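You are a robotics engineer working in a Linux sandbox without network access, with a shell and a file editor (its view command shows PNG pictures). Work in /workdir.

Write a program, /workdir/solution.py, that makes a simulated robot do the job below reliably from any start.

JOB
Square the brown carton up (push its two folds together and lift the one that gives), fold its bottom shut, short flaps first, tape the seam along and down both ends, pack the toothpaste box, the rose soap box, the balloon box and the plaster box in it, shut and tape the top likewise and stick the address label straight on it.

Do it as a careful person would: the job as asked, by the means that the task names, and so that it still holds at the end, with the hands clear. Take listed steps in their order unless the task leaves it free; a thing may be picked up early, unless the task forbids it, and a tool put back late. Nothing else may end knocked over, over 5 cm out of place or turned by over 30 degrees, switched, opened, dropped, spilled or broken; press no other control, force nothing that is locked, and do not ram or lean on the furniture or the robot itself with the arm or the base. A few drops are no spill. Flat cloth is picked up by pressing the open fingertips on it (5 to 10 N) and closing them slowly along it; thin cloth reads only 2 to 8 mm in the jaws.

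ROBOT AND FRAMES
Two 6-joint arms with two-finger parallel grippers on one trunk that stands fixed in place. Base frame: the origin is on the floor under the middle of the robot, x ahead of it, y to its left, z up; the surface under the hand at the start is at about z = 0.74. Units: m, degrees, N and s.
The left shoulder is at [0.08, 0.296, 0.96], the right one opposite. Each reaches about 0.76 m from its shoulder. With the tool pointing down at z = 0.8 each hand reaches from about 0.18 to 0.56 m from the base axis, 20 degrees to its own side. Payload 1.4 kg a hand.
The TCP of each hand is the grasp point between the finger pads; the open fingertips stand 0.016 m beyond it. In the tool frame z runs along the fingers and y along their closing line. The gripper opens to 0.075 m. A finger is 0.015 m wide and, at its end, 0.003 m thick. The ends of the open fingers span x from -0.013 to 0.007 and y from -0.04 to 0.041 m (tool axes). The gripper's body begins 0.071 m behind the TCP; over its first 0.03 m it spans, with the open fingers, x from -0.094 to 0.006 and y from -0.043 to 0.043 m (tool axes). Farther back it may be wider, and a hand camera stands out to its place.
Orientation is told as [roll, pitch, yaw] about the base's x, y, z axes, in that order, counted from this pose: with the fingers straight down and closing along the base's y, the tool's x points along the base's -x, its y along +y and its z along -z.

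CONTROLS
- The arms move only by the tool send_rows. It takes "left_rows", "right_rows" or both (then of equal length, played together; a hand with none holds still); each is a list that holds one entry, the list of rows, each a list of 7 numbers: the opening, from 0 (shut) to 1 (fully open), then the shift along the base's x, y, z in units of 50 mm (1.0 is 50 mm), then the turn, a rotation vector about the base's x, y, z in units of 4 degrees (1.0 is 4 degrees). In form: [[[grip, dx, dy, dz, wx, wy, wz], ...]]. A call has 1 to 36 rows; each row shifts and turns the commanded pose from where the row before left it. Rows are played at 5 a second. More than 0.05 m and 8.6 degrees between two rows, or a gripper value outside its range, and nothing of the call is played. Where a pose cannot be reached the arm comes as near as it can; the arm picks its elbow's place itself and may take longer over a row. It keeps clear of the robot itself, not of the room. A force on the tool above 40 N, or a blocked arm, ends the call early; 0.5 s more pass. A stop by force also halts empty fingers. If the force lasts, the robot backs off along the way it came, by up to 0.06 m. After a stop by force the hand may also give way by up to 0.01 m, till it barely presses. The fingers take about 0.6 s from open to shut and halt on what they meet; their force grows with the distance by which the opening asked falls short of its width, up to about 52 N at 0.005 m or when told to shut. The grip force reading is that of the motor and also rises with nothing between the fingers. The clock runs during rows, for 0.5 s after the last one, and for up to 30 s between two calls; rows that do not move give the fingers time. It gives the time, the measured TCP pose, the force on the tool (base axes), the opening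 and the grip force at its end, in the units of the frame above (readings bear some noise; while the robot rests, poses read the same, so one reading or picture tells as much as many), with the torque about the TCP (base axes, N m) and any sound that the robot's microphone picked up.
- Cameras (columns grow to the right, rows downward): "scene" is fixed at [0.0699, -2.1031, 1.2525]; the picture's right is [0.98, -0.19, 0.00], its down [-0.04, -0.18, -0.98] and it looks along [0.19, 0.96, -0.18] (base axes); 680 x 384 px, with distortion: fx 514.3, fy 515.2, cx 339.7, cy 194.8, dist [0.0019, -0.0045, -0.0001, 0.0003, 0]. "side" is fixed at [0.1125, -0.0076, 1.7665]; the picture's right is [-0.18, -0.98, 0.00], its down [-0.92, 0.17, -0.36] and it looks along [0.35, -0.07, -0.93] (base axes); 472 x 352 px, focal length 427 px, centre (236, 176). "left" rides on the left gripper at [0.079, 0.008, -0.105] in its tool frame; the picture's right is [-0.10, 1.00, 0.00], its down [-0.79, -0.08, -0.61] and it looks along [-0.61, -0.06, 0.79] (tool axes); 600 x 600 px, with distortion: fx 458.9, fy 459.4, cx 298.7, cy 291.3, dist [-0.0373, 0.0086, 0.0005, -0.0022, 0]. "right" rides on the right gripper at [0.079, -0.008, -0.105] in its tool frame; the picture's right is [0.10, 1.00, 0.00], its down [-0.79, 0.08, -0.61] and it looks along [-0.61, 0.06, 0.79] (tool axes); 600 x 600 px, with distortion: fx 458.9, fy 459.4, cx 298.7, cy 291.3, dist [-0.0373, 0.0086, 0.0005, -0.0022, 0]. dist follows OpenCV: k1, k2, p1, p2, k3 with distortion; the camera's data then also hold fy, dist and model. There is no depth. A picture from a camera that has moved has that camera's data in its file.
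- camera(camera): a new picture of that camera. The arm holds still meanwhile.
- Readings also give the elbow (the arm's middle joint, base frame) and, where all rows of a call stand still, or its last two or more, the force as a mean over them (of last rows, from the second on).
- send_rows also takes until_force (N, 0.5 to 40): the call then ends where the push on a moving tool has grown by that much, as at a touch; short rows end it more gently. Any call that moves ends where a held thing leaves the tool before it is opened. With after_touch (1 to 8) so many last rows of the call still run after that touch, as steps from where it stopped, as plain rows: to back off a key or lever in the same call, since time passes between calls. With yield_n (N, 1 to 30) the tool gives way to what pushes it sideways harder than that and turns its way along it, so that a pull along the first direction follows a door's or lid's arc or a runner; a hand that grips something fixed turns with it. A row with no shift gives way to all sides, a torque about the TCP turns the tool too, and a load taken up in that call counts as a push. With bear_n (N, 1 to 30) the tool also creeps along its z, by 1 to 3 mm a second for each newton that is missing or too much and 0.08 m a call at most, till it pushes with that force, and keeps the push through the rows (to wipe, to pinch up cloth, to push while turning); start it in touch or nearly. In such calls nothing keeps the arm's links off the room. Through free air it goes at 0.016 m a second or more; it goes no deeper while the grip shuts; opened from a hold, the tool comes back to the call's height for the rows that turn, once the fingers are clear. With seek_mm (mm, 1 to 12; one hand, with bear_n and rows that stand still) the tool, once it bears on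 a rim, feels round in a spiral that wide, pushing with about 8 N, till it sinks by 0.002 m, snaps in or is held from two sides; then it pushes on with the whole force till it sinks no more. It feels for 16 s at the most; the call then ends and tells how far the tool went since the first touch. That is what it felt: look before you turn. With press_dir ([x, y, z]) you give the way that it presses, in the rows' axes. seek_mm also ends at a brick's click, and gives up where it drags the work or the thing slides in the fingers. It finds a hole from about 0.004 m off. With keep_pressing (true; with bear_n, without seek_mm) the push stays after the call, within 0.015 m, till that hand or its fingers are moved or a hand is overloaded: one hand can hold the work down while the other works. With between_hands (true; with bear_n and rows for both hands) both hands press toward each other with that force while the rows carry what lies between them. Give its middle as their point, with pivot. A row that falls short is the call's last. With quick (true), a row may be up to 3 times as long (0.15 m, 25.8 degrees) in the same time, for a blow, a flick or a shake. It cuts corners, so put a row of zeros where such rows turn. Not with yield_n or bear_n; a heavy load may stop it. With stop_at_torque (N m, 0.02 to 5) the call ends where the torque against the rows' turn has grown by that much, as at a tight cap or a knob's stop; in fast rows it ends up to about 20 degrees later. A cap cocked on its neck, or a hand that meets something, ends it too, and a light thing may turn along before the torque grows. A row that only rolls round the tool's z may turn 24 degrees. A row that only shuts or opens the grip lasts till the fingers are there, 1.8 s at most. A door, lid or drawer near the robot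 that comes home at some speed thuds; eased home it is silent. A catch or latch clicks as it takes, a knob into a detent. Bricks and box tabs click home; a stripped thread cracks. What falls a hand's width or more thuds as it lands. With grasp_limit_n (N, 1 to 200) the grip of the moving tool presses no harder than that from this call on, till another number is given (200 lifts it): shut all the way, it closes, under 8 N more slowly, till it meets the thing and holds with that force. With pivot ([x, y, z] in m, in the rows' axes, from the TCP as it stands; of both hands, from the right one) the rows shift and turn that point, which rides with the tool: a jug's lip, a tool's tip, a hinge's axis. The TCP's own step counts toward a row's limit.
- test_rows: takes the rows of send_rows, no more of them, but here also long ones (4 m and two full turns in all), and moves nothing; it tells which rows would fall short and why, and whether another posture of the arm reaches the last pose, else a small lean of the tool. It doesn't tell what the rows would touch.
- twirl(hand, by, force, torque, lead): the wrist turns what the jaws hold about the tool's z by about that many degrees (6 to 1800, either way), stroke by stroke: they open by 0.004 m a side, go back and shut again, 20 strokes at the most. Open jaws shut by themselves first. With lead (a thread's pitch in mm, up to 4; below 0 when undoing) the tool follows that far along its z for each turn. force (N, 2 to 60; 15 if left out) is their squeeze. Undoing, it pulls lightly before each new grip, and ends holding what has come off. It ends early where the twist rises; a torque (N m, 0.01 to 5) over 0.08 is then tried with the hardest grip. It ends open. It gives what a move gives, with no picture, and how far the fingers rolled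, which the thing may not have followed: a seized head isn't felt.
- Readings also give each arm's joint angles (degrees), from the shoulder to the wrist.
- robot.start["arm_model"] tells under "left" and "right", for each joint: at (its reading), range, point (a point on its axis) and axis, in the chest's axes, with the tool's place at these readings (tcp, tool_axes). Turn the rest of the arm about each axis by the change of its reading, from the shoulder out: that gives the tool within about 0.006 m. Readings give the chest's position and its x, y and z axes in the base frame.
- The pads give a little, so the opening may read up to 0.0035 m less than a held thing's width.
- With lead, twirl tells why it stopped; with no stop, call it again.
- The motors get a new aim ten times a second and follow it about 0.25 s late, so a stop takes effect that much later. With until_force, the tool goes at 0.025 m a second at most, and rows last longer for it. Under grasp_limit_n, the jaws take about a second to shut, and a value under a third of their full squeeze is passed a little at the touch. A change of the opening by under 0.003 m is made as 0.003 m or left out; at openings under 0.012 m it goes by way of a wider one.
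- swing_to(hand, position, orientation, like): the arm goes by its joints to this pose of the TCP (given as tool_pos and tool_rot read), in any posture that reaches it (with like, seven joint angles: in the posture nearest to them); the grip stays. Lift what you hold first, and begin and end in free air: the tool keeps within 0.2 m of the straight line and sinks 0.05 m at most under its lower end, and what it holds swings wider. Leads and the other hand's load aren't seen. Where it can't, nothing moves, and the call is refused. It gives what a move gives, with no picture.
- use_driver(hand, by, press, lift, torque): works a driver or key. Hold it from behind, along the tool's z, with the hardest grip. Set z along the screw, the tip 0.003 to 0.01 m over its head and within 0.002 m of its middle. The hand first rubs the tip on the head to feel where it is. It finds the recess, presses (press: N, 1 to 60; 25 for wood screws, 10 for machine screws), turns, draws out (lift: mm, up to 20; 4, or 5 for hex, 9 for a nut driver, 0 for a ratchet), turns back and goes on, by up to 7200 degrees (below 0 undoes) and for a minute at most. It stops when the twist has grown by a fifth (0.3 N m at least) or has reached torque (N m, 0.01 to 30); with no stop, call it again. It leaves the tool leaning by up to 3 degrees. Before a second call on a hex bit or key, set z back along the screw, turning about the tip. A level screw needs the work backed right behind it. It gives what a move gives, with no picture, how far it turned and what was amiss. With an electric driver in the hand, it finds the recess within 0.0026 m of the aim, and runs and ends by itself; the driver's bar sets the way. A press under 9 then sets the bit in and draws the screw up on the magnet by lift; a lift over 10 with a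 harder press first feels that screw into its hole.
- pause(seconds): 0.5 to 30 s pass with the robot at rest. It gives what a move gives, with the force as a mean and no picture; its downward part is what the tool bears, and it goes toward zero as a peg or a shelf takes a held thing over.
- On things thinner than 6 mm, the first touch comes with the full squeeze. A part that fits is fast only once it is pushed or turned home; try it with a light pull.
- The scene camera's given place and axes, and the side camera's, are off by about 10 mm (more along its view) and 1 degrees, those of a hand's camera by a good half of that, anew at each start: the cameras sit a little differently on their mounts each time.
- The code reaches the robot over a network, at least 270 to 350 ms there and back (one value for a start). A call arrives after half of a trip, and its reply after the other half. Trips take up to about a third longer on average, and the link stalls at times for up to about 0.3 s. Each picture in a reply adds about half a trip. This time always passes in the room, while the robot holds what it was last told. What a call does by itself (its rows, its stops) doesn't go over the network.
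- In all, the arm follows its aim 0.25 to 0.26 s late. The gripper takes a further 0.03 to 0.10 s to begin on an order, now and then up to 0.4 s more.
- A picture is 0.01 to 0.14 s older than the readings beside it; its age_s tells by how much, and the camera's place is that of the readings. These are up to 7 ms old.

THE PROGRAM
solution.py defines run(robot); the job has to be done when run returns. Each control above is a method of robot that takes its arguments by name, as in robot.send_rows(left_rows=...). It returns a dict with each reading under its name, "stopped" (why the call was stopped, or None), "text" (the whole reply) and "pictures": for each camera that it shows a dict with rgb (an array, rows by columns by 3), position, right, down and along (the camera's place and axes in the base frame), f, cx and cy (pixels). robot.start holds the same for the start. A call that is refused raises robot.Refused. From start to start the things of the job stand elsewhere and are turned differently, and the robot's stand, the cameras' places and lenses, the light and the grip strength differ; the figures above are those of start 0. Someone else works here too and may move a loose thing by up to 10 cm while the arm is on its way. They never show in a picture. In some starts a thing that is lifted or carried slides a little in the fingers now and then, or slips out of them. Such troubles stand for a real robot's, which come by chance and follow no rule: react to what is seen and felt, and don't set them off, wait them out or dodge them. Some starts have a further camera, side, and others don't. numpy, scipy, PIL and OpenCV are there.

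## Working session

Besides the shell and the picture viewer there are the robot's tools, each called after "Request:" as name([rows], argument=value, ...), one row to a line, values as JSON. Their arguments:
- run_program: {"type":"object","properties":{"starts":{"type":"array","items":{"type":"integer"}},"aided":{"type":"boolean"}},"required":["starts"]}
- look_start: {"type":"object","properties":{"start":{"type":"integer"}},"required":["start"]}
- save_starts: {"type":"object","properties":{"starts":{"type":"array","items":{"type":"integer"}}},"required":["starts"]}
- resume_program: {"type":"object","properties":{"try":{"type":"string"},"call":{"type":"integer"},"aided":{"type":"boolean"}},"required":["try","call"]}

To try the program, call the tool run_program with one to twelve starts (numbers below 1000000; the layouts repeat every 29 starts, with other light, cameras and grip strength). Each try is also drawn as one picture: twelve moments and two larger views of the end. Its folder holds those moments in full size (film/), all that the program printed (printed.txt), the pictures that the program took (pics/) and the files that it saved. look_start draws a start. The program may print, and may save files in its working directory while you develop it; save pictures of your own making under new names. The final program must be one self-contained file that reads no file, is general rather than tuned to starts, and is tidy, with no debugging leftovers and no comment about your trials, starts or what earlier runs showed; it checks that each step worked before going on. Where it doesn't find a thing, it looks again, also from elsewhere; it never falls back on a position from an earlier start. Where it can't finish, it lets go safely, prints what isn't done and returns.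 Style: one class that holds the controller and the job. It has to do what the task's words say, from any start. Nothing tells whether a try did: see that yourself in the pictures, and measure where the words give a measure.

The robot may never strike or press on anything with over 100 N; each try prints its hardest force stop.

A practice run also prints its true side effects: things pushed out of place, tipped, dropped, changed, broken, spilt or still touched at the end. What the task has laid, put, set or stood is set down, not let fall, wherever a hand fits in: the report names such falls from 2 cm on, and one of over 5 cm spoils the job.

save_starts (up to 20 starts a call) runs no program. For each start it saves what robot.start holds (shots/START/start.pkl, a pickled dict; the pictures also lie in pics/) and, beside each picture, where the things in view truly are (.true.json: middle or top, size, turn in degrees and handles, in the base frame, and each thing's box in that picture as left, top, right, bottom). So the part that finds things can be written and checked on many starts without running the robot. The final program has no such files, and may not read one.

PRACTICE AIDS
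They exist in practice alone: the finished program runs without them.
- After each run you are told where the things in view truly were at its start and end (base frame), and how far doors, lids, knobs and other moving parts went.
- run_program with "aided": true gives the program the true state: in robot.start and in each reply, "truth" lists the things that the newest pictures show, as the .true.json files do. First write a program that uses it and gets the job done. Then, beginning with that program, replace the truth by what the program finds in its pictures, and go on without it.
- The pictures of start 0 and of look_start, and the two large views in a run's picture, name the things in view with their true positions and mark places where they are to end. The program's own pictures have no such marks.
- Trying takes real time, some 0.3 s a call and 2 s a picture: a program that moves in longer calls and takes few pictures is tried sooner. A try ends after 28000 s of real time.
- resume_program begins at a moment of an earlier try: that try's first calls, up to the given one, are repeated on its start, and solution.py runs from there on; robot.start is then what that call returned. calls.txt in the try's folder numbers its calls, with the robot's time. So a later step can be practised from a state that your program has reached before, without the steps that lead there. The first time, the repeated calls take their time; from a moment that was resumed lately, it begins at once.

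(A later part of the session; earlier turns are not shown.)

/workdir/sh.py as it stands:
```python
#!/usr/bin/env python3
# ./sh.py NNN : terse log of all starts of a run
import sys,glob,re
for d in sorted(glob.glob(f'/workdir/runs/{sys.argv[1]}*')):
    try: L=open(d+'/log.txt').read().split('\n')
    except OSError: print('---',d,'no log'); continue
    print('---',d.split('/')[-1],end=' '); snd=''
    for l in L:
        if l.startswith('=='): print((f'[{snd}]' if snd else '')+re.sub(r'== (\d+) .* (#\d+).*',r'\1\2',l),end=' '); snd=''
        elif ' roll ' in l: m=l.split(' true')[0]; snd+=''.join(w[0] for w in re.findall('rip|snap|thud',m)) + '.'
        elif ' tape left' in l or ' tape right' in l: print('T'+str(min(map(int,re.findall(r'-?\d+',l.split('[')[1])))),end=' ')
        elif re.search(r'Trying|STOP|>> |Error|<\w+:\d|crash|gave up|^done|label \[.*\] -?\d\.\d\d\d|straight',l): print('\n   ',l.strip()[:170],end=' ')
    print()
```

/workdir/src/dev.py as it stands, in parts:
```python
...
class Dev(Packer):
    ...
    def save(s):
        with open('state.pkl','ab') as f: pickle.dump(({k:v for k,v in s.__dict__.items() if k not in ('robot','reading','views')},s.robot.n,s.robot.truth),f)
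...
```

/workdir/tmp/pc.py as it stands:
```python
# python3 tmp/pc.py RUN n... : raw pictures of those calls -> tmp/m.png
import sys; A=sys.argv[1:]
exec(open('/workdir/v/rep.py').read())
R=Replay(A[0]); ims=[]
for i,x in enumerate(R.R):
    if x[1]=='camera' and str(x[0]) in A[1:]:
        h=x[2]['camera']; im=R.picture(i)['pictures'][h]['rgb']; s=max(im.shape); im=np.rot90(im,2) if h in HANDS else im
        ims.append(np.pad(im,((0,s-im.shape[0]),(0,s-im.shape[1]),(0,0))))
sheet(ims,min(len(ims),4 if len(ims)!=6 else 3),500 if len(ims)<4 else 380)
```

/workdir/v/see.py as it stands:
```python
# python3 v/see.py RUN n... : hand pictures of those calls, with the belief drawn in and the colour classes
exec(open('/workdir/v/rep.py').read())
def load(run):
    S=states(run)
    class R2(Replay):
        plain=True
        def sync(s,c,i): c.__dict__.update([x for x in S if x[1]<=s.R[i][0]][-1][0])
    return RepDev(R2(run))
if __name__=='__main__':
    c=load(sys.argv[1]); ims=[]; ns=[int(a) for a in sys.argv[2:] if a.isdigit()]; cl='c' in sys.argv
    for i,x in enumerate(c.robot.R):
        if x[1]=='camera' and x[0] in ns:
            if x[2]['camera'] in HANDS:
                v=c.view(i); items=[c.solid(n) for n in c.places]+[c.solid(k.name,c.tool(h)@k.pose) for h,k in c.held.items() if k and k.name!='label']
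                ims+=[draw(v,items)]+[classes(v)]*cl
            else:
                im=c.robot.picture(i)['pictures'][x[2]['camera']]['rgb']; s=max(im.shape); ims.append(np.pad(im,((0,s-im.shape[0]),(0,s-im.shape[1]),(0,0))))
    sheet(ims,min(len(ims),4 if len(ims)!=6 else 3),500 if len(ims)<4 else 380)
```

Request:
run_program(starts=[1,2,4,5,7,8], aided=true)

```text
start 1: the program ran to its end; ended at 1461 s after 621 calls; force stops 0; side effects: none; picture: runs/081_start1/film.png
truly, at the start (base frame, m): brown carton middle [0.516, 0.106, 0.742], turned -81.0 degrees; toothpaste box middle [0.383, 0.313, 0.756], turned 67.0 degrees; brown carton inside top [0.472, 0.099, 0.828], turned -81.0 degrees; rose soap box middle [0.494, 0.371, 0.755], turned 114.0 degrees; balloon box middle [0.538, 0.529, 0.758], turned -38.0 degrees; plaster box middle [0.38, -0.24, 0.753], turned -81.0 degrees; address label middle [0.617, 0.338, 0.815], turned -95.0 degrees; brown carton back bottom flap middle [0.449, -0.076, 0.752], turned to 0.0 degrees (shut 90.0, open 0.0); brown carton front bottom flap middle [0.423, 0.092, 0.742], turned to 0.0 degrees (shut 90.0, open 0.0); brown carton right bottom flap middle [0.458, -0.111, 0.745], turned to -0.0 degrees (shut 90.0, open 0.0); brown carton left bottom flap middle [0.422, 0.127, 0.749], turned to 0.0 degrees (shut 90.0, open 0.0); brown carton back wall middle [0.542, -0.062, 0.752], turned to 178.0 degrees (shut 90.0, open 0.0); brown carton right wall middle [0.547, -0.097, 0.745], turned to 2.0 degrees (shut 90.0, open 0.0); brown carton left wall middle [0.511, 0.14, 0.749], turned to 2.0 degrees (shut 90.0, open 0.0); brown carton back top flap middle [0.634, -0.048, 0.752], turned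 to 0.0 degrees (shut 90.0, open 0.0); brown carton right top flap middle [0.636, -0.083, 0.745], turned to -0.0 degrees (shut 90.0, open 0.0)
truly, at the end (base frame, m): brown carton middle [0.541, -0.109, 0.792], turned -85.0 degrees; balloon box middle [0.432, -0.166, 0.765], turned -85.0 degrees; address label middle [0.617, 0.338, 0.815], turned -95.0 degrees; blue tape gun middle [0.387, -0.499, 0.769], turned 31.0 degrees; brown carton right top flap middle [0.462, -0.193, 0.84], turned to 88.3 degrees (shut 90.0, open 0.0); brown carton right wall middle [0.465, -0.236, 0.792], turned to 91.0 degrees (shut 90.0, open 0.0); brown carton back top flap middle [0.402, -0.118, 0.869], turned to 53.2 degrees (shut 90.0, open 0.0); brown carton back wall middle [0.368, -0.121, 0.792], turned to 89.0 degrees (shut 90.0, open 0.0); brown carton front top flap middle [0.507, -0.112, 0.869], turned to 52.9 degrees (shut 90.0, open 0.0); brown carton right bottom flap middle [0.462, -0.193, 0.745], turned to 89.7 degrees (shut 90.0, open 0.0); label feeder middle [0.643, 0.336, 0.777], turned -95.0 degrees
truly, parts that move: brown carton back bottom flap turns from 90 (shut) to 0 (open) degrees: 0 at the start, -5.8 to 90.3 on the way, 90 at the end; brown carton front bottom flap turns from 90 (shut) to 0 (open) degrees: 0 at the start, 0 to 90.3 on the way, 90 at the end; brown carton right bottom flap turns from 90 (shut) to 0 (open) degrees: -0 at the start, -0.1 to 131.6 on the way, 89.7 at the end; brown carton left bottom flap turns from 90 (shut) to 0 (open) degrees: 0 at the start, 0 to 130.5 on the way, 89.7 at the end; brown carton back wall turns from 90 (shut) to 0 (open) degrees: 178 at the start, 45 to 178 on the way, 89 at the end; brown carton right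 wall turns from 90 (shut) to 0 (open) degrees: 2 at the start, 2 to 135 on the way, 91 at the end; brown carton left wall turns from 90 (shut) to 0 (open) degrees: 2 at the start, 2 to 135 on the way, 91 at the end; brown carton back top flap turns from 90 (shut) to 0 (open) degrees: 0 at the start, -4.5 to 90.3 on the way, 53.2 at the end
gave up: tape the top

start 2: the program ran to its end; ended at 1382 s after 598 calls; force stops 0; side effects: rose soap box was let fall 3 cm into its place; picture: runs/081_start2/film.png
truly, at the start (base frame, m): brown carton middle [0.51, 0.113, 0.742], turned -91.0 degrees; toothpaste box middle [0.421, 0.342, 0.756], turned 71.0 degrees; brown carton inside top [0.466, 0.114, 0.828], turned -91.0 degrees; rose soap box middle [0.598, 0.325, 0.755], turned 151.0 degrees; balloon box middle [0.571, 0.468, 0.758], turned 32.0 degrees; plaster box middle [0.428, -0.28, 0.753], turned -104.0 degrees; address label middle [0.713, 0.321, 0.815], turned -80.0 degrees; brown carton back bottom flap middle [0.412, -0.055, 0.752], turned to 0.0 degrees (shut 90.0, open 0.0); brown carton right bottom flap middle [0.415, -0.09, 0.745], turned to -0.0 degrees (shut 90.0, open 0.0); brown carton front bottom flap middle [0.416, 0.115, 0.742], turned to 0.0 degrees (shut 90.0, open 0.0); brown carton left bottom flap middle [0.421, 0.15, 0.749], turned to 0.0 degrees (shut 90.0, open 0.0); brown carton back wall middle [0.506, -0.057, 0.752], turned to 178.0 degrees (shut 90.0, open 0.0); brown carton right wall middle [0.505, -0.092, 0.745], turned to 2.0 degrees (shut 90.0, open 0.0); brown carton left wall middle [0.511, 0.148, 0.749], turned to 2.0 degrees (shut 90.0, open 0.0); brown carton back top flap middle [0.6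, -0.059, 0.752], turned to 0.0 degrees (shut 90.0, open 0.0); brown carton right top flap middle [0.595, -0.094, 0.745], turned to -0.0 degrees (shut 90.0, open 0.0)
truly, at the end (base frame, m): brown carton middle [0.54, -0.106, 0.792], turned -88.0 degrees; address label middle [0.413, -0.114, 0.845], turned -177.0 degrees; brown carton right top flap middle [0.457, -0.186, 0.839], turned to 90.0 degrees (shut 90.0, open 0.0); brown carton right wall middle [0.457, -0.229, 0.792], turned to 91.3 degrees (shut 90.0, open 0.0); brown carton back top flap middle [0.409, -0.107, 0.843], turned to 90.2 degrees (shut 90.0, open 0.0); brown carton back wall middle [0.366, -0.108, 0.792], turned to 88.7 degrees (shut 90.0, open 0.0); brown carton front top flap middle [0.497, -0.108, 0.843], turned to 90.2 degrees (shut 90.0, open 0.0)
truly, parts that move: brown carton back bottom flap turns from 90 (shut) to 0 (open) degrees: 0 at the start, -7.5 to 90.3 on the way, 90 at the end; brown carton right bottom flap turns from 90 (shut) to 0 (open) degrees: -0 at the start, -0.2 to 129 on the way, 89.7 at the end; brown carton front bottom flap turns from 90 (shut) to 0 (open) degrees: 0 at the start, 0 to 90.3 on the way, 90 at the end; brown carton left bottom flap turns from 90 (shut) to 0 (open) degrees: 0 at the start, 0 to 129.9 on the way, 89.7 at the end; brown carton back wall turns from 90 (shut) to 0 (open) degrees: 178 at the start, 45 to 178 on the way, 88.7 at the end; brown carton right wall turns from 90 (shut) to 0 (open) degrees: 2 at the start, 2 to 135 on the way, 91.3 at the end; brown carton left wall turns from 90 (shut) to 0 (open) degrees: 2 at the start, 2 to 135 on the way, 91.3 at the end; brown carton back top flap turns from 90 (shut) to 0 (open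) degrees: 0 at the start, -3 to 90.3 on the way, 90.2 at the end
done

start 4: the program ran to its end; ended at 1709 s after 736 calls; force stops 0; side effects: none; picture: runs/081_start4/film.png
truly, at the start (base frame, m): brown carton middle [0.394, 0.038, 0.742], turned -64.0 degrees; toothpaste box middle [0.337, 0.421, 0.756], turned -96.0 degrees; brown carton inside top [0.354, 0.019, 0.828], turned -64.0 degrees; rose soap box middle [0.345, 0.218, 0.755], turned 1.0 degrees; balloon box middle [0.452, 0.486, 0.758], turned 155.0 degrees; plaster box middle [0.321, -0.291, 0.753], turned -101.0 degrees; address label middle [0.483, 0.313, 0.815], turned -83.0 degrees; brown carton left bottom flap middle [0.298, 0.03, 0.749], turned to 0.0 degrees (shut 90.0, open 0.0); brown carton front bottom flap middle [0.31, -0.003, 0.742], turned to 0.0 degrees (shut 90.0, open 0.0); brown carton left wall middle [0.378, 0.07, 0.749], turned to 2.0 degrees (shut 90.0, open 0.0); brown carton back bottom flap middle [0.385, -0.156, 0.752], turned to 0.0 degrees (shut 90.0, open 0.0); brown carton right bottom flap middle [0.404, -0.185, 0.745], turned to -0.0 degrees (shut 90.0, open 0.0); brown carton back wall middle [0.469, -0.114, 0.752], turned to 178.0 degrees (shut 90.0, open 0.0); brown carton left top flap middle [0.459, 0.11, 0.749], turned to 0.0 degrees (shut 90.0, open 0.0); brown carton front top flap middle [0.478, 0.08, 0.742], turned to 0.0 degrees (shut 90.0, open 0.0); brown carton back top flap middle [0.553, -0.072, 0.752], turned to 0.0 degrees (shut 90.0, open 0.0)
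truly, at the end (base frame, m): brown carton middle [0.379, -0.139, 0.876], turned -87.0 degrees; toothpaste box middle [0.337, 0.421, 0.756], turned -96.0 degrees; brown carton inside top [0.465, -0.135, 0.921], turned -87.0 degrees; rose soap box middle [0.324, 0.274, 0.755], turned 61.0 degrees; balloon box middle [0.452, 0.486, 0.758], turned 155.0 degrees; plaster box middle [0.55, -0.398, 0.753], turned 60.0 degrees; address label middle [0.483, 0.313, 0.815], turned -83.0 degrees; brown carton right bottom flap middle [0.468, -0.21, 0.923], turned to 90.0 degrees (shut 90.0, open 0.0); brown carton right wall middle [0.472, -0.253, 0.876], turned to 91.9 degrees (shut 90.0, open 0.0); blue tape gun middle [0.33, -0.471, 0.769], turned 40.0 degrees; brown carton front bottom flap middle [0.422, -0.137, 0.927], turned to 90.3 degrees (shut 90.0, open 0.0); brown carton right top flap middle [0.472, -0.253, 0.787], turned to 0.0 degrees (shut 90.0, open 0.0); label feeder middle [0.509, 0.316, 0.777], turned -83.0 degrees; brown carton back bottom flap middle [0.508, -0.126, 0.927], turned to 90.3 degrees (shut 90.0, open 0.0); brown carton front top flap middle [0.378, -0.139, 0.783], turned to -0.1 degrees (shut 90.0, open 0.0); brown carton left bottom flap middle [0.462, -0.053, 0.923], turned to 90.0 degrees (shut 90.0, open 0.0)
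truly, parts that move: brown carton left bottom flap turns from 90 (shut) to 0 (open) degrees: 0 at the start, 0 to 129.1 on the way, 90 at the end; brown carton front bottom flap turns from 90 (shut) to 0 (open) degrees: 0 at the start, -0.2 to 90.3 on the way, 90.3 at the end; brown carton left wall turns from 90 (shut) to 0 (open) degrees: 2 at the start, 2 to 135 on the way, 91.9 at the end; brown carton back bottom flap turns from 90 (shut) to 0 (open) degrees: 0 at the start, -7.8 to 90.3 on the way, 90.3 at the end; brown carton right bottom flap turns from 90 (shut) to 0 (open) degrees: -0 at the start, -0.1 to 131.3 on the way, 90 at the end; brown carton back wall turns from 90 (shut) to 0 (open) degrees: 178 at the start, 45 to 178 on the way, 88.1 at the end; brown carton left top flap turns from 90 (shut) to 0 (open) degrees: 0 at the start, 0 to 0 on the way, -0 at the end; brown carton front top flap turns from 90 (shut) to 0 (open) degrees: 0 at the start, -5.3 to 4.4 on the way, -0.1 at the end
gave up: tape the bottom

start 5: the program ran to its end; ended at 1507 s after 650 calls; force stops 0; side effects: rose soap box was let fall 3 cm into its place; picture: runs/081_start5/film.png
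truly, at the start (base frame, m): brown carton middle [0.405, 0.155, 0.742], turned -103.0 degrees; toothpaste box middle [0.286, 0.405, 0.756], turned -92.0 degrees; brown carton inside top [0.362, 0.165, 0.828], turned -103.0 degrees; rose soap box middle [0.376, 0.393, 0.755], turned 177.0 degrees; balloon box middle [0.361, 0.525, 0.758], turned 101.0 degrees; plaster box middle [0.3, -0.2, 0.753], turned -98.0 degrees; address label middle [0.523, 0.413, 0.815], turned -62.0 degrees; blue tape gun middle [0.431, -0.262, 0.769], turned -3.0 degrees; brown carton left bottom flap middle [0.326, 0.209, 0.749], turned to 0.0 degrees (shut 90.0, open 0.0); brown carton front bottom flap middle [0.314, 0.176, 0.742], turned to 0.0 degrees (shut 90.0, open 0.0); brown carton left wall middle [0.413, 0.189, 0.749], turned to 2.0 degrees (shut 90.0, open 0.0); label feeder middle [0.546, 0.425, 0.777], turned -62.0 degrees; brown carton right wall middle [0.359, -0.045, 0.745], turned to 2.0 degrees (shut 90.0, open 0.0); brown carton left top flap middle [0.501, 0.169, 0.749], turned to 0.0 degrees (shut 90.0, open 0.0); brown carton right top flap middle [0.447, -0.065, 0.745], turned to -0.0 degrees (shut 90.0, open 0.0); brown carton right bottom flap middle [0.272, -0.025, 0.745], turned to -0.0 degrees (shut 90.0, open 0.0)
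truly, at the end (base frame, m): brown carton middle [0.542, -0.035, 0.792], turned -85.0 degrees; address label middle [0.421, -0.05, 0.845], turned -174.0 degrees; blue tape gun middle [0.433, -0.259, 0.769], turned -3.0 degrees; label feeder middle [0.546, 0.425, 0.777], turned -62.0 degrees; brown carton right top flap middle [0.463, -0.12, 0.839], turned to 90.0 degrees (shut 90.0, open 0.0); brown carton right wall middle [0.466, -0.163, 0.792], turned to 91.0 degrees (shut 90.0, open 0.0); brown carton back top flap middle [0.412, -0.044, 0.843], turned to 90.3 degrees (shut 90.0, open 0.0)
truly, parts that move: brown carton left bottom flap turns from 90 (shut) to 0 (open) degrees: 0 at the start, 0 to 129.5 on the way, 89.7 at the end; brown carton front bottom flap turns from 90 (shut) to 0 (open) degrees: 0 at the start, -1.9 to 90.3 on the way, 90 at the end; brown carton left wall turns from 90 (shut) to 0 (open) degrees: 2 at the start, 2 to 135 on the way, 91 at the end; brown carton right wall turns from 90 (shut) to 0 (open) degrees: 2 at the start, 2 to 135 on the way, 91 at the end; brown carton left top flap turns from 90 (shut) to 0 (open) degrees: 0 at the start, -2.3 to 128.4 on the way, 90 at the end; brown carton right top flap turns from 90 (shut) to 0 (open) degrees: -0 at the start, -0 to 110 on the way, 90 at the end; brown carton right bottom flap turns from 90 (shut) to 0 (open) degrees: -0 at the start, -0.1 to 130.1 on the way, 89.7 at the end; brown carton back top flap turns from 90 (shut) to 0 (open) degrees: 0 at the start, -3 to 90.3 on the way, 90.3 at the end
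done

start 7: the program ran to its end; ended at 878 s after 357 calls; force stops 0; side effects: none; picture: runs/081_start7/film.png
truly, at the start (base frame, m): toothpaste box middle [0.356, 0.324, 0.756], turned -120.0 degrees; brown carton inside top [0.458, 0.107, 0.828], turned -113.0 degrees; rose soap box middle [0.399, 0.479, 0.755], turned 108.0 degrees; balloon box middle [0.55, 0.483, 0.758], turned -98.0 degrees; plaster box middle [0.33, -0.27, 0.753], turned -87.0 degrees; address label middle [0.465, 0.331, 0.815], turned -98.0 degrees; brown carton back bottom flap middle [0.345, -0.029, 0.752], turned to 0.0 degrees (shut 90.0, open 0.0); brown carton right bottom flap middle [0.335, -0.063, 0.745], turned to -0.0 degrees (shut 90.0, open 0.0); brown carton back wall middle [0.432, -0.066, 0.752], turned to 178.0 degrees (shut 90.0, open 0.0); brown carton right wall middle [0.418, -0.099, 0.745], turned to 2.0 degrees (shut 90.0, open 0.0); brown carton front bottom flap middle [0.412, 0.127, 0.742], turned to 0.0 degrees (shut 90.0, open 0.0); brown carton left bottom flap middle [0.43, 0.158, 0.749], turned to 0.0 degrees (shut 90.0, open 0.0); brown carton back top flap middle [0.518, -0.103, 0.752], turned to 0.0 degrees (shut 90.0, open 0.0); brown carton right top flap middle [0.5, -0.134, 0.745], turned to -0.0 degrees (shut 90.0, open 0.0); brown carton left wall middle [0.512, 0.122, 0.749], turned to 2.0 degrees (shut 90.0, open 0.0); brown carton front top flap middle [0.585, 0.053, 0.742], turned to 0.0 degrees (shut 90.0, open 0.0)
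truly, at the end (base frame, m): brown carton middle [0.383, -0.143, 0.876], turned -83.0 degrees; toothpaste box middle [0.356, 0.324, 0.756], turned -120.0 degrees; brown carton inside top [0.469, -0.132, 0.921], turned -83.0 degrees; rose soap box middle [0.399, 0.479, 0.755], turned 108.0 degrees; balloon box middle [0.55, 0.483, 0.758], turned -98.0 degrees; plaster box middle [0.309, -0.377, 0.753], turned -61.0 degrees; address label middle [0.465, 0.331, 0.815], turned -98.0 degrees; brown carton right wall middle [0.484, -0.249, 0.876], turned to 92.1 degrees (shut 90.0, open 0.0); brown carton right bottom flap middle [0.477, -0.207, 0.923], turned to 90.0 degrees (shut 90.0, open 0.0); blue tape gun middle [0.375, -0.541, 0.769], turned 40.0 degrees; brown carton front bottom flap middle [0.425, -0.137, 0.927], turned to 90.3 degrees (shut 90.0, open 0.0); label feeder middle [0.491, 0.327, 0.777], turned -98.0 degrees; brown carton right top flap middle [0.484, -0.25, 0.787], turned to -0.0 degrees (shut 90.0, open 0.0); brown carton back bottom flap middle [0.511, -0.12, 0.927], turned to 90.3 degrees (shut 90.0, open 0.0); brown carton front top flap middle [0.382, -0.143, 0.783], turned to -1.0 degrees (shut 90.0, open 0.0); brown carton left bottom flap middle [0.46, -0.05, 0.923], turned to 90.0 degrees (shut 90.0, open 0.0)
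truly, parts that move: brown carton back bottom flap turns from 90 (shut) to 0 (open) degrees: 0 at the start, -6.4 to 90.3 on the way, 90.3 at the end; brown carton right bottom flap turns from 90 (shut) to 0 (open) degrees: -0 at the start, -0.1 to 132.8 on the way, 90 at the end; brown carton back wall turns from 90 (shut) to 0 (open) degrees: 178 at the start, 45 to 178 on the way, 87.9 at the end; brown carton right wall turns from 90 (shut) to 0 (open) degrees: 2 at the start, 2 to 135 on the way, 92.1 at the end; brown carton front bottom flap turns from 90 (shut) to 0 (open) degrees: 0 at the start, -2.8 to 90.3 on the way, 90.3 at the end; brown carton left bottom flap turns from 90 (shut) to 0 (open) degrees: 0 at the start, 0 to 129.8 on the way, 90 at the end; brown carton back top flap turns from 90 (shut) to 0 (open) degrees: 0 at the start, -4.5 to 1.4 on the way, 1.4 at the end; brown carton right top flap turns from 90 (shut) to 0 (open) degrees: -0 at the start, -0 to -0 on the way, -0 at the end
gave up: tape the bottom

start 8: the program ran to its end; ended at 626 s after 259 calls; force stops 0; side effects: none; picture: runs/081_start8/film.png
truly, at the start (base frame, m): brown carton middle [0.444, 0.017, 0.742], turned -82.0 degrees; toothpaste box middle [0.446, 0.279, 0.756], turned -99.0 degrees; brown carton inside top [0.4, 0.011, 0.828], turned -82.0 degrees; rose soap box middle [0.543, 0.25, 0.755], turned -103.0 degrees; balloon box middle [0.565, 0.457, 0.758], turned -58.0 degrees; plaster box middle [0.425, -0.32, 0.753], turned -87.0 degrees; address label middle [0.648, 0.271, 0.815], turned -83.0 degrees; brown carton left bottom flap middle [0.35, 0.039, 0.749], turned to 0.0 degrees (shut 90.0, open 0.0); brown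 carton left wall middle [0.439, 0.052, 0.749], turned to 2.0 degrees (shut 90.0, open 0.0); brown carton front bottom flap middle [0.351, 0.004, 0.742], turned to 0.0 degrees (shut 90.0, open 0.0); brown carton left top flap middle [0.528, 0.065, 0.749], turned to 0.0 degrees (shut 90.0, open 0.0); brown carton right bottom flap middle [0.384, -0.198, 0.745], turned to -0.0 degrees (shut 90.0, open 0.0); brown carton front top flap middle [0.537, 0.031, 0.742], turned to 0.0 degrees (shut 90.0, open 0.0); brown carton back bottom flap middle [0.375, -0.164, 0.752], turned to 0.0 degrees (shut 90.0, open 0.0); blue tape gun middle [0.55, -0.422, 0.769], turned 10.0 degrees; brown carton right wall middle [0.473, -0.186, 0.745], turned to 2.0 degrees (shut 90.0, open 0.0)
truly, at the end (base frame, m): brown carton middle [0.413, -0.188, 0.876], turned -29.0 degrees; toothpaste box middle [0.451, 0.374, 0.756], turned 180.0 degrees; brown carton inside top [0.455, -0.111, 0.921], turned -29.0 degrees; rose soap box middle [0.543, 0.25, 0.755], turned -103.0 degrees; balloon box middle [0.565, 0.457, 0.758], turned -58.0 degrees; plaster box middle [0.424, -0.375, 0.753], turned -150.0 degrees; address label middle [0.648, 0.271, 0.815], turned -83.0 degrees
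truly, parts that move: brown carton left bottom flap turns from 90 (shut) to 0 (open) degrees: 0 at the start, -89.2 to 3.7 on the way, -52.5 at the end; brown carton left wall turns from 90 (shut) to 0 (open) degrees: 2 at the start, 2 to 131.2 on the way, 44.1 at the end; brown carton front bottom flap turns from 90 (shut) to 0 (open) degrees: 0 at the start, -2.7 to 89.7 on the way, 52.8 at the end; brown carton left top flap turns from 90 (shut) to 0 (open) degrees: 0 at the start, -4.7 to 0 on the way, -1.5 at the end; brown carton right bottom flap turns from 90 (shut) to 0 (open) degrees: -0 at the start, -0.2 to 1.1 on the way, 1.1 at the end; brown carton front top flap turns from 90 (shut) to 0 (open) degrees: 0 at the start, -13.7 to 8.4 on the way, 1.9 at the end; brown carton back bottom flap turns from 90 (shut) to 0 (open) degrees: 0 at the start, -7.7 to 0.6 on the way, -1.4 at the end; brown carton right wall turns from 90 (shut) to 0 (open) degrees: 2 at the start, 2 to 131.2 on the way, 44.1 at the end
gave up: fold the bottom shut
```

```bash
cd /workdir
./sh.py 081 | cut -c1-260
```

```text
--- 081_start1 0#0 1#28 2#55 3#104 4#118 5#162 
    STOP #227 stopped in row 25 (right hand): the held thing left the tool; the commanded pose is now the measured one 
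    Trying to tape the bottom: stopped in row 25 (right hand): the held thing left the tool; the commanded pose is now the measured one. 
    play:528<play:1678<travel:618<bring:631<put:942 #227 T118 T65 [.r.rr...r..rr.rr.rr.rr.r...r.r.r..s.]6#243 7#267 8#304 9#325 10#347 11#378 12#422 
    Trying to tape the top: the carton has been moved. 
    sight_gun:1352<lay_strip:1405<tape_seam:1439<guarded:1728<<lambda>:1736 #476 T-20 
    >> #517 right hand out of reach, approached as far as the arm can: row 4 (row 4: the arm can't take that pose from this posture; short by 0.012 m and 3.0 degrees) 
    Trying to tape the top: an arm cannot get there. 
    play:528<play:1678<travel:618<bring:631<take:914 #517 T-198 
    Trying to tape the top: the tape gun cannot be gripped. 
    take:929<take_gun:984<take_gun:981<tape_seam:1435<guarded:1728 #559 T-21 
    Trying to tape the top: the carton has been moved. 
    sight_gun:1352<tape_seam:1438<guarded:1728<<lambda>:1736 #607 
    gave up: tape the top 
--- 081_start2 0#0 1#28 2#56 3#104 4#118 5#162 T98 T93 [.r.rr...r..rr.rr.rr.rr.r...r.r.r..s.]6#240 7#264 8#296 
    Trying to pack the rose soap box: the rose soap box cannot be gripped. 
    take:929<take_box:968<pack:1510<<lambda>:1631<guarded:1728 #357 9#387 10#407 11#429 12#473 T94 T89 [.r.r..r.r..rr.rr.rr.rr.r...r.r.rsr..s.]13#551 
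    #580 label [-2 -8] 1.3188390138504713 64 14#580 15#597 
    done 
--- 081_start4 0#0 
    >> #39 left hand out of reach, approached as far as the arm can: row 2 (row 2: the arm would meet the robot's body; short by 0.011 m and 1.0 degrees) 
    Trying to find the things: an arm cannot get there. 
    play:528<play:1678<travel:618<look:793<find:805 #39 1#88 2#128 3#177 4#191 5#235 T0 
    >> #365 right hand out of reach, approached as far as the arm can: row 2 (row 2: the arm would meet the other arm; short by 0.004 m and 1.0 degrees) 
    Trying to tape the bottom: an arm cannot get there. 
    play:528<play:1678<move:548<roll:1379<lay_strip:1411 #365 
    >> #370 left hand out of reach, approached as far as the arm can: row 1 (row 1: the arm would meet the other arm; short by 0.012 m and 3.0 degrees) 
    Trying to get the hands clear: an arm cannot get there. 
    play:528<play:1678<move:548<roll:1379<lay_strip:1411 #370 
    >> #375 left hand out of reach, approached as far as the arm can: row 2 (row 2: the arm would meet the other arm; short by 0.013 m and 0.0 degrees) 
    Trying to get the hands clear: an arm cannot get there. 
    play:528<play:1678<move:548<roll:1379<lay_strip:1411 #375 T-2 T-1 
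    STOP #491 stopped in row 4 (right hand): the held thing left the tool; the commanded pose is now the measured one 
    Trying to tape the bottom: stopped in row 4 (right hand): the held thing left the tool; the commanded pose is now the measured one. 
    play:528<play:1678<move:548<go:551<take:924 #491 T-3 
    >> #558 right hand out of reach, approached as far as the arm can: row 3 (row 3: the arm would meet the other arm; short by 0.005 m and 2.0 degrees) 
    Trying to tape the bottom: an arm cannot get there. 
    play:528<play:1678<move:548<roll:1379<lay_strip:1411 #558 T-1 T1 T-2 
    Trying to tape the bottom: the tape does not take. 
    tape_seam:1441<guarded:1728<<lambda>:1736 #727 
    gave up: tape the bottom 
--- 081_start5 0#0 1#28 2#55 3#103 4#116 5#160 T26 T91 [.r.r..r.r..rr.r.rrr.rr.r...r..r.r.s.]6#239 7#263 
    STOP #286 stopped in row 4 (left hand): the held thing left the tool; the commanded pose is now the measured one 
    Trying to pack the toothpaste box: stopped in row 4 (left hand): the held thing left the tool; the commanded pose is now the measured one. 
    play:528<play:1678<move:548<go:551<take:924 #286 8#315 9#337 10#358 11#393 12#437 T-1 T109 T48 [.r.r..r.r..rr.rr.rr.rr.r.......s..r.r..r.r..rr.rr.r.rr.r...r.r.rsr..s.]13#589 
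    #631 label [ 2 -5] 1.2476621236338183 64 14#631 15#649 
    done 
--- 081_start7 0#0 1#28 2#55 3#102 4#116 5#160 T0 
    Trying to tape the bottom: the carton has been moved. 
    sight_gun:1352<tape_seam:1438<guarded:1728<<lambda>:1736 #249 T-3 
    Trying to tape the bottom: the carton has been moved. 
    sight_gun:1352<tape_seam:1438<guarded:1728<<lambda>:1736 #280 T0 
    Trying to tape the bottom: the carton has been moved. 
    sight_gun:1352<tape_seam:1438<guarded:1728<<lambda>:1736 #312 T-2 
    Trying to tape the bottom: the carton has been moved. 
    sight_gun:1352<tape_seam:1438<guarded:1728<<lambda>:1736 #344 
    gave up: tape the bottom 
--- 081_start8 0#0 1#28 2#66 3#113 4#126 
    Trying to fold the bottom shut: the far flap was missed. 
    fold_flaps:1308<guarded:1728<<lambda>:1736 #156 
    >> #195 right hand out of reach, approached as far as the arm can: row 32 (row 32: the arm can't take that pose from this posture; short by 0.02 m and 4.0 degrees) 
    Trying to fold the bottom shut: an arm cannot get there. 
    play:528<play:1678<travel:618<bring:631<drag:1089 #195 
    >> #204 right hand out of reach, approached as far as the arm can: row 5 (row 5: joint 6 at its end (1 is at the shoulder); short by 0.021 m and 4.0 degrees) 
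    Trying to get the hands clear: an arm cannot get there. 
    play:528<play:1678<travel:618<bring:631<drag:1089 #204 
    >> #211 right hand out of reach, approached as far as the arm can: row 5 (row 5: joint 6 at its end (1 is at the shoulder); short by 0.01 m and 5.0 degrees) 
    Trying to get the hands clear: an arm cannot get there. 
    play:528<play:1678<travel:618<bring:631<drag:1089 #211 
    >> #218 right hand out of reach, approached as far as the arm can: row 3 (row 3: joint 6 at its end (1 is at the shoulder); short by 0.007 m and 2.0 degrees) 
    Trying to get the hands clear: an arm cannot get there. 
    >> #219 right hand out of reach, approached as far as the arm can: row 12 (row 12: joint 4 at its end (1 is at the shoulder); short by 0.021 m and 4.0 degrees) 
    Trying to fold the bottom shut: an arm cannot get there. 
    play:528<play:1678<travel:618<look:793<find:802 #219 
    >> #225 right hand out of reach, approached as far as the arm can: row 1 (row 1: joint 4 at its end (1 is at the shoulder); short by 0.009 m and 1.0 degrees) 
    Trying to get the hands clear: an arm cannot get there. 
    play:528<play:1678<travel:618<look:793<find:802 #225 
    >> #232 right hand out of reach, approached as far as the arm can: row 5 (row 5: the arm can't take that pose from this posture; short by 0.013 m and 0.0 degrees) 
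    Trying to get the hands clear: an arm cannot get there. 
    play:528<play:1678<travel:618<look:793<find:802 #232 
    >> #239 right hand out of reach, approached as far as the arm can: row 2 (row 2: the arm can't take that pose from this posture; short by 0.012 m and 0.0 degrees) 
    Trying to get the hands clear: an arm cannot get there. 
    >> #240 right hand out of reach, approached as far as the arm can: row 3 (row 3: joint 3 at its end (1 is at the shoulder); short by 0.043 m and 6.0 degrees) 
    Trying to fold the bottom shut: an arm cannot get there. 
    play:528<play:1678<travel:618<look:793<find:802 #240 
    >> #247 right hand out of reach, approached as far as the arm can: row 3 (row 3: joint 4 at its end (1 is at the shoulder); short by 0.011 m and 0.0 degrees) 
    Trying to get the hands clear: an arm cannot get there. 
    play:528<play:1678<travel:618<look:793<find:802 #247 
    >> #254 right hand out of reach, approached as far as the arm can: row 3 (row 3: joint 4 at its end (1 is at the shoulder); short by 0.015 m and 0.0 degrees) 
    Trying to get the hands clear: an arm cannot get there. 
    play:528<play:1678<travel:618<look:793<find:802 #254 
    >> #259 left hand out of reach, approached as far as the arm can: row 2 (row 2: the arm is stretched; short by 0.005 m and 0.0 degrees) 
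    Trying to get the hands clear: an arm cannot get there. 
    gave up: fold the bottom shut 
```

```bash
cd /workdir && grep -n "== 5" -A26 runs/081_start7/log.txt | cut -c1-140 | grep -v "tape gun \[" | head -24; echo; grep -B3 "has been moved" runs/081_start7/log.txt runs/081_start1/log.txt -h | grep "#" | cut -c1-120 | grep -v "tape gun"
```

```text
48:== 5 tape the bottom #160 t405
49-   #164 carton [ 453 -122] 8 err [-12   7]0.5 sd 0.3 0.1 n 414 ev 0.99
50-     form -2 [46 85 51 82] bbf:46 btf:-1 fbf:52 lbf:89 ltf:-0 rbf:89 rw:92
53-   #169 confirm tape gun 0.99 18 [0 1] 0.2
54-   #176 carton [ 461 -129] 7 err [-4  0]-0.1 sd 1.8 1.2 n 37 ev 0.98
55-   #176 confirm carton 0.87 37 [ 7 -7] -0.6
56-   #176 carton [ 461 -129] 7 err [-4  0]-0.1 sd 1.8 1.2 n 37 ev 0.98
57-   #176 gauge [-6 -2  0] [ 0.  -4.  -0.8] sd [0.7 2.  0.8] [1.1 0.5 1.1] 67
58-   #176 cross 78 [ 0. 50. 60.  0.] 30
59-   #179 roll [-160  -50] miss [2 2 3] [ 2  0 -3] true [   5 -162  -48] C[-5  0]0.2
60-   #181 roll [-136  -50] miss [ 0 10  4] [ 3 -6 -2] rip true [   3 -135  -48] C[-5  0]0.2
61-   #183 roll [-136   -6] miss [ 0 13  2] [ 1 -7 -7] rip true [   6 -134   -7] C[-5  0]0.2
62-   #185 roll [-112   28] miss [ 3 13  4] [-1  0 -6] true [   7 -103   31] C[-5  0]0.2
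63-   #187 roll [-112   12] miss [-7 13 -2] [0 0 2] rip true [  -1 -103   12] C[-4  0]0.2
64-   #189 roll [-70  12] miss [ 1 11 -2] [-1 -1  4] rip true [  8 -64  12] C[-4  0]0.2
65-   #191 roll [-70  12] miss [-2  9 -5] [ 0 -1  9] true [  6 -62  12] C[-4  0]0.2
66-   #195 roll [-35  12] miss [ 2 12 -2] [ 0 -2 10] rip, rip true [  5 -30  12] C[-5 -1]-0.1
67-   #197 roll [ 0 12] miss [ 4 15  1] [0 0 7] rip, rip true [ 4  6 11] C[-6 -1]0.2
68-   #199 roll [45 12] miss [ 1 17  0] [ 0 -2  3] rip, rip true [ 4 51 11] C[-5 -1]-4.3
69-   #201 roll [90 12] miss [ 0 18  0] [-1 -1  5] rip, rip true [ 7 95 10] C[-5 -1]-4.3
70-   #203 roll [145  12] miss [  5  40 -31] [-1 -4 -5] rip true [ 18 175 -23] C[-5  0]-3.7
71-   #205 roll [150  -8] miss [-6 13 -1] [ 1  4 -5] true [  5 151 -12] C[-5  0]-3.7
72-   #208 carton [ 456 -125] 8 err [-10   4]-3.3 sd 0.7 0.2 n 176 ev 1.00
73-   #208 confirm carton 0.98 176 [-4  4] 0.4

   #249 carton [ 456 -123] 8 err [-12   6]0.4 sd 20.0 10.0 n 0 ev 0.36
   #249 confirm carton 0.36 0 [0 0] 0.0
   #280 carton [ 456 -123] 7 err [-13   6]0.2 sd 20.0 10.0 n 0 ev 0.23
   #280 confirm carton 0.23 0 [0 0] 0.0
   #312 carton [ 457 -121] 8 err [-11   7]0.3 sd 20.0 10.0 n 0 ev 0.82
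   #312 confirm carton 0.82 0 [0 0] 0.0
   #344 carton [ 456 -123] 7 err [-12   6]0.1 sd 20.0 10.0 n 0 ev 0.50
   #344 confirm carton 0.50 0 [0 0] 0.0
   #473 roll [150  -8] miss [ 22   8 -25] [ 0  0 -4] true [-139  149  -14] C[-37 -12]4.5
   #476 carton [498 -96] -1 err [10 -2]1.1 sd 1.1 0.2 n 225 ev 0.93
   #476 confirm carton 0.48 0 [47 10] -3.4
   #607 carton [ 465 -114] 5 err [11  0]0.3 sd 0.8 0.5 n 69 ev 0.86
   #607 confirm carton 0.86 0 [1 3] 0.4
```

```bash
cd /workdir && sed -n 74,88p runs/081_start7/log.txt | cut -c1-130 | grep -v "tape gun \["; grep -n "== 12" -A24 runs/081_start1/log.txt | cut -c1-130 | grep -v "tape gun" | tail -19; python3 tmp/pc.py 081_start7 176 $(grep -o "#[0-9]* tape [lr]" runs/081_start7/log.txt | head -1 | tr -dc 0-9) 249; cp tmp/m.png tmp/m1.png; python3 v/see.py 081_start1 452 476 607; python3 -c "
from PIL import Image
a,b=Image.open('/workdir/tmp/m1.png'),Image.open('/workdir/tmp/m.png'); a=a.resize((1200,1200*a.height//a.width)); b=b.resize((1200,1200*b.height//b.width)); c=Image.new('RGB',(1200,a.height+b.height)); c.paste(a,(0,0)); c.paste(b,(0,a.height)); c.save('/workdir/tmp/m.png')"
```

```text
   #208 carton [ 456 -125] 8 err [-10   4]-3.3 sd 0.7 0.2 n 176 ev 1.00
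   #208 gauge [8 2 2] [1.3 0.3 0.9] sd [1.  2.5 0.5] [0.3 0.3 1.4] 104
   #211 roll [143  -8] miss [-3 11  0] [ 1  1 -6] true [ -8 153  -4] C[-10   4]0.5
   #213 roll [136  -8] miss [-23 -13  16] [ 1  3 -4] true [-29 126  11] C[-10   4]0.5
   #215 roll [136 -34] miss [ -9 -19  39] [-1  1  0] true [-16 119  10] C[-12   3]0.5
   #217 roll [136 -58] miss [ -6 -36  63] [2 4 2] true [-15 102  12] C[-12   3]0.5
   #219 roll [160 -55] miss [25 12  3] [ 0  0 -4] true [ 18 173 -49] C[-12   4]0.5
   #224 roll [190 100] miss [23 13  0] [ 3  4 -4] snap true [ 28 204 102] C[-12   4]-3.3
   #235 carton [ 456 -123] 8 err [-12   6]0.4 sd 0.2 0.1 n 331 ev 1.00
     form -2 [90 90 90 90] bbf:90 btf:1 fbf:90 lbf:90 ltf:-0 rbf:90 rw:92
   #237 tape left [75 71 65 59 54 53  0  1]
   #242 confirm tape gun 0.96 19 [ 0 -5] -0.3
   #249 carton [ 456 -123] 8 err [-12   6]0.4 sd 20.0 10.0 n 0 ev 0.36
148:== 12 tape the top #422 t1040
149-   #426 carton [ 453 -107] 3 err [10 -4]-0.3 sd 0.5 0.1 n 525 ev 1.00
150-     form 2 [47 88 53 83] bbf:90 btf:52 fbf:90 ftf:48 lbf:90 ltf:88 rbf:90 rtf:88 rw:91
160-   !! #437 reach right -12 [ 687 -308  817] [ -4  81  14  69  90 105]
161-   !! #438 reach right -12 [ 688 -308  798] [ -5  83  14  84  90 102]
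162-   !! #439 reach right -12 [ 688 -308  762] [ -5  86  14  80  90 102]
163-   !! #440 reach right -12 [ 688 -308  777] [ -5  85  14  82  90 102]
164-   #444 carton [ 452 -106] 3 err [ 9 -3]2.2 sd 0.7 0.4 n 87 ev 1.00
165-   #444 confirm carton 0.99 87 [-1  1] 0.4
166-   #444 carton [ 452 -106] 3 err [ 9 -3]2.2 sd 0.7 0.4 n 87 ev 1.00
167-   #444 gauge [ 0  0 -1] [-0.2  1.4  0.1] sd [7.8 3.  3.9] [1.4 1.8 1.4] 9
168-   #444 cross 78 [ 0. 40. 15.  0.] 4
169-   #447 roll [-160  -50] miss [ 3 -2  2] [ 0  0 -4] true [ -33 -162  -46] C[ 9 -3]2.2
170-   #449 roll [-136  -50] miss [-2  6  3] [ 1 -6 -3] true [ -40 -141  -47] C[ 9 -3]2.2
171-   #451 roll [-136   -6] miss [-8 12 -3] [ 0 -7 -7] true [ -60 -143   -5] C[ 9 -3]2.2
172-   #453 roll [-112   28] miss [10  5  5] [-2  0 -5] true [ -40 -114   37] C[ 9 -3]2.2
```

View /workdir/tmp/m.png

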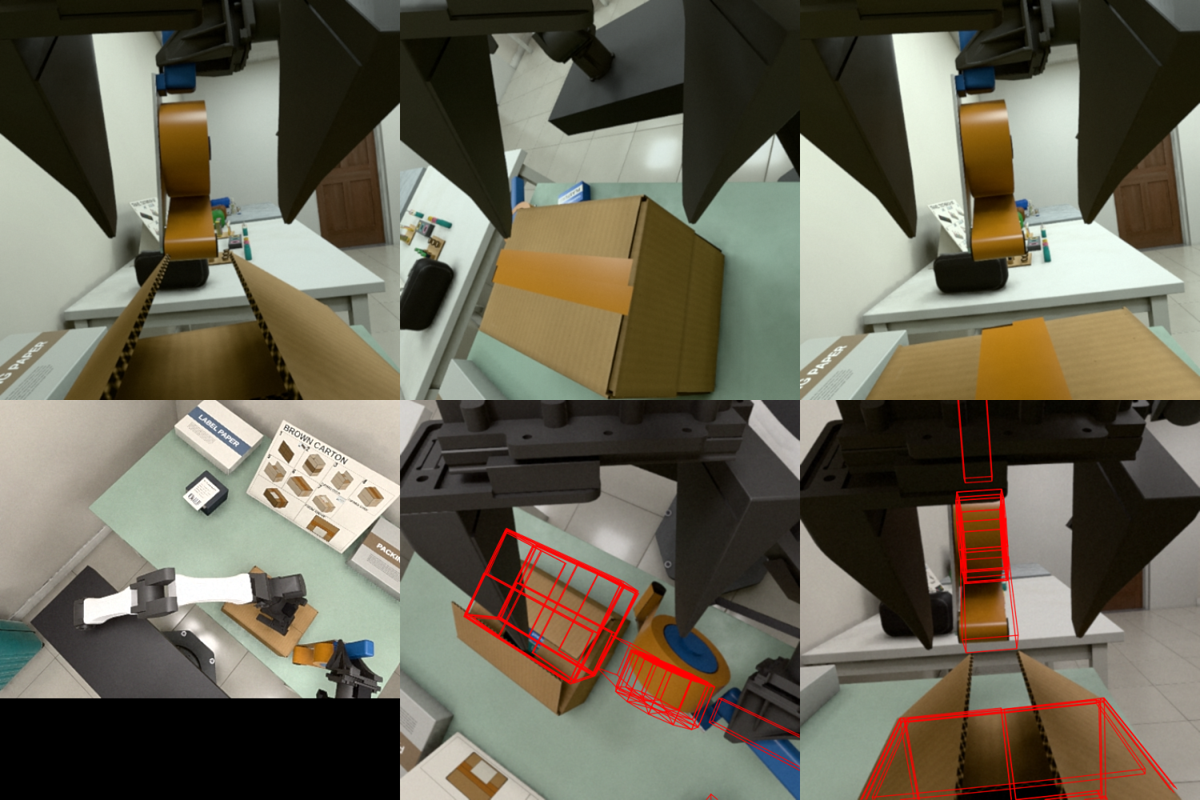

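```bash
cd /workdir && for k in 1 2 5 4; do echo "-- $k"; grep -h -A3 "roll \[143" runs/081_start$k/log.txt | grep "roll" | sed -e 's/.*roll//' -e 's/ C\[.*//' -e 's/  */ /g' | awk '{printf "%s |", $0} NR%4==0{print ""}'; echo; done | cut -c1-330; grep -h "cross\|drag" runs/081_start[45]/log.txt | cut -c1-80 | tr '\n' ';'; echo; grep -n "== 5" -A30 runs/081_start4/log.txt | grep -v "tape gun" | cut -c1-110 | sed -e 's/  */ /g' | sed -n '2,3p;6,24p'
```

```text
-- 1
 [143 -8] miss [-3 7 -1] [ 2 4 -5] true [ -2 156 -16] | [136 -8] miss [-10 -6 5] [ 0 4 -4] rip true [ -7 136 -9] | [136 -34] miss [-2 -6 8] [-1 0 -3] rip true [ 0 137 -32] | [136 -58] miss [ 1 -8 8] [-1 10 -3] rip true [ 3 135 -54] |

-- 2
 [143 -8] miss [-3 -1 0] [ 2 5 -4] true [ -4 143 -10] | [136 -8] miss [-3 -4 0] [ 0 10 -4] rip true [ -4 136 -11] | [136 -34] miss [-1 -4 6] [ 0 10 -2] rip true [ -2 137 -32] | [136 -58] miss [ 1 -6 10] [ 0 11 -2] rip true [ -1 136 -51] |
 [143 -8] miss [ 1 7 -2] [-1 -4 -2] true [ 0 151 -14] | [136 -8] miss [-10 -3 -1] [ 1 8 -5] rip true [-12 137 -14] | [136 -34] miss [-4 -4 3] [ 2 7 -4] rip true [ -5 137 -36] | [136 -58] miss [ 0 -5 4] [ 0 9 -5] rip, snap, rip true [ -2 135 -58] |

-- 5
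 [143 -8] miss [-4 7 -1] [-1 -2 -4] true [ -8 151 -6] | [136 -8] miss [-19 -16 15] [-2 -4 -4] rip true [-24 123 10] | [136 -34] miss [ -8 -28 40] [-2 -5 2] true [-14 110 12] | [136 -58] miss [ -4 -42 62] [0 2 4] rip true [-8 97 11] |
 [143 -8] miss [-2 5 -6] [ 0 -2 -4] true [-17 150 -10] | [136 -8] miss [-18 -18 14] [-1 -1 -2] true [-36 119 12] | [136 -34] miss [-12 -32 38] [-2 -5 2] true [-29 107 11] | [136 -58] miss [ -5 -45 60] [2 5 3] true [-21 93 10] |
 [143 -8] miss [-1 5 -1] [ 1 2 -4] true [ -4 148 -10] | [136 -8] miss [-7 -3 -1] [ 0 7 -4] rip true [ -8 136 -11] | [136 -34] miss [-4 -4 6] [ 0 7 -4] rip true [ -4 135 -30] | [136 -58] miss [ 0 -5 2] [-3 4 -3] rip, snap, rip true [ -1 136 -59] |

-- 4
 [143 -8] miss [-4 5 -3] [-2 -3 -3] true [ 0 152 -8] | [136 -8] miss [-10 -8 7] [ 0 1 -2] rip true [-10 132 3] | [136 -34] miss [ -5 -13 34] [-4 7 1] true [ -6 132 3] | [136 -58] miss [ 11 -15 54] [-3 11 6] true [ -6 131 6] |
 [143 -8] miss [-4 1 4] [ 0 -2 -4] true [ -9 147 -5] | [136 -8] miss [-7 -9 14] [ 0 3 -3] rip true [-18 121 12] | [136 -34] miss [-17 -33 46] [0 3 0] true [-21 105 11] | [143 -8] miss [-3 3 -1] [ 2 4 -4] true [ -6 150 -9] |
 [136 -8] miss [ -9 -11 10] [-2 1 -4] rip true [-13 131 5] | [136 -34] miss [ 1 -13 34] [-2 9 1] true [ -3 131 4] | [136 -58] miss [ 8 -14 55] [-3 11 4] true [ 1 131 4] | [143 -8] miss [-2 3 3] [ 2 6 -4] true [ -3 151 -5] |
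 [136 -8] miss [-22 -23 19] [ 1 2 -4] true [-23 117 12] | [136 -34] miss [ -9 -34 43] [1 2 0] true [-12 106 13] | [143 -8] miss [-3 6 -5] [-1 -2 -4] true [ -9 154 -10] | [136 -8] miss [-19 -17 14] [ 2 8 -4] true [-24 123 9] |
 [136 -34] miss [ -7 -29 41] [1 4 0] true [-13 112 12] | [136 -58] miss [ -7 -41 63] [1 3 3] true [-11 100 11] | [143 -8] miss [-2 -1 3] [-1 -1 -4] true [-28 142 -6] | [136 -8] miss [-3 -2 1] [ 0 11 -4] true [-29 136 -7] |
 [136 -34] miss [ -3 -10 20] [ 0 12 1] true [-28 136 -12] | [136 -58] miss [ -2 -11 18] [ 1 10 -3] true [-25 137 -42] |
   #143 drag [ 3 -4] [-7 -2];   #144 drag [ 3 -2] [-4 -2];   #145 drag [ 1 -1] [-3 -1];   #146 drag [-1 -1] [-1 -1];   #251 cross 78 [ 0. 50. 60.  0.] 30;   #324 cross 78 [ 0. 50. 60.  0.] 30;   #403 drag [ -3 -13] [19 -1];   #404 drag [0 3] [0 2];   #421 cross 78 [ 0. 50. 60.  0.] 30;   #517 cross 78 [ 0. 50. 60.  0.] 30;   #593 cross 78 [ 0. 50. 60.  0.] 30;   #666 cross 78 [ 0. 50. 60.  0.] 30;   #70 drag [ 2 -8] [-1 -4];   #71 drag [ 1 -5] [-1  0];   #72 drag [ 1 -2] [-1  0];   #176 cross 78 [ 0. 40. 45.  0.] 30;   #453 cross 78 [ 0. 40. 45.  0.] 30;   #526 cross 78 [ 0. 40. 45.  0.] 30;   #600 drag [-4 15] [-1 15];   #601 drag [-2  0] [1 0];
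55- #239 carton [ 451 -121] 4 err [0 0]-0.3 sd 0.3 0.2 n 333 ev 0.98
56- form -3 [49 83 53 88] bbf:49 fbf:52 ftf:1 lbf:89 rbf:89 rtf:-0 rw:92
62- #251 carton [ 453 -123] 4 err [ 2 -3]-0.2 sd 1.1 0.4 n 70 ev 1.00
63- #251 gauge [-8 2 0] [ 0.1 -0.6 -0.6] sd [0.7 1.9 0.7] [1.1 0.5 1.1] 80
64- #251 cross 78 [ 0. 50. 60. 0.] 30
65- #254 roll [-160 -50] miss [ 3 -1 3] [-1 0 -4] true [ 3 -163 -49] C[ 2 -3]-0.2
66- #256 roll [-136 -50] miss [0 6 4] [ 1 -8 -3] rip true [ 3 -136 -48] C[ 2 -3]-0.2
67- #258 roll [-136 -6] miss [0 7 2] [-1 -8 -6] rip true [ 2 -135 -6] C[ 2 -3]-0.2
68- #260 roll [-112 28] miss [0 7 5] [ 1 1 -3] true [ -2 -107 32] C[ 1 -3]-0.5
69- #262 roll [-112 12] miss [-3 4 -1] [-2 0 4] rip true [ -6 -106 12] C[ 1 -3]-0.5
70- #264 roll [-70 12] miss [ 0 3 -3] [ 0 -1 5] rip true [ 2 -66 12] C[ 1 -3]-0.5
71- #266 roll [-70 12] miss [-2 2 -5] [1 0 9] true [ 2 -68 12] C[ 1 -3]-0.5
72- #270 roll [-35 12] miss [ 1 5 -1] [-1 -2 11] rip, rip true [ 0 -33 12] C[ 1 -3]-0.2
73- #272 roll [ 0 12] miss [2 7 1] [-1 -1 6] rip, rip true [-1 3 10] C[ 1 -3]-0.2
74- #274 roll [45 12] miss [ 2 10 0] [-1 -4 4] rip, rip true [ 1 47 12] C[ 1 -3]-4.3
75- #276 roll [90 12] miss [ 1 9 -2] [-1 -2 4] rip, rip true [ 3 91 10] C[ 1 -3]-4.3
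76- #278 roll [145 12] miss [ 2 31 -33] [-1 -5 -5] rip true [ 8 169 -22] C[ 1 -2]-3.6
77- #280 roll [150 -8] miss [-3 5 -4] [-2 -5 -4] true [ 1 148 -11] C[ 1 -2]-3.6
78- #283 carton [ 454 -119] 4 err [2 2]-3.5 sd 0.6 0.2 n 193 ev 1.00
79- #283 confirm carton 1.00 193 [1 5] 0.1
80- #283 carton [ 454 -119] 4 err [2 2]-3.5 sd 0.6 0.2 n 193 ev 1.00
```

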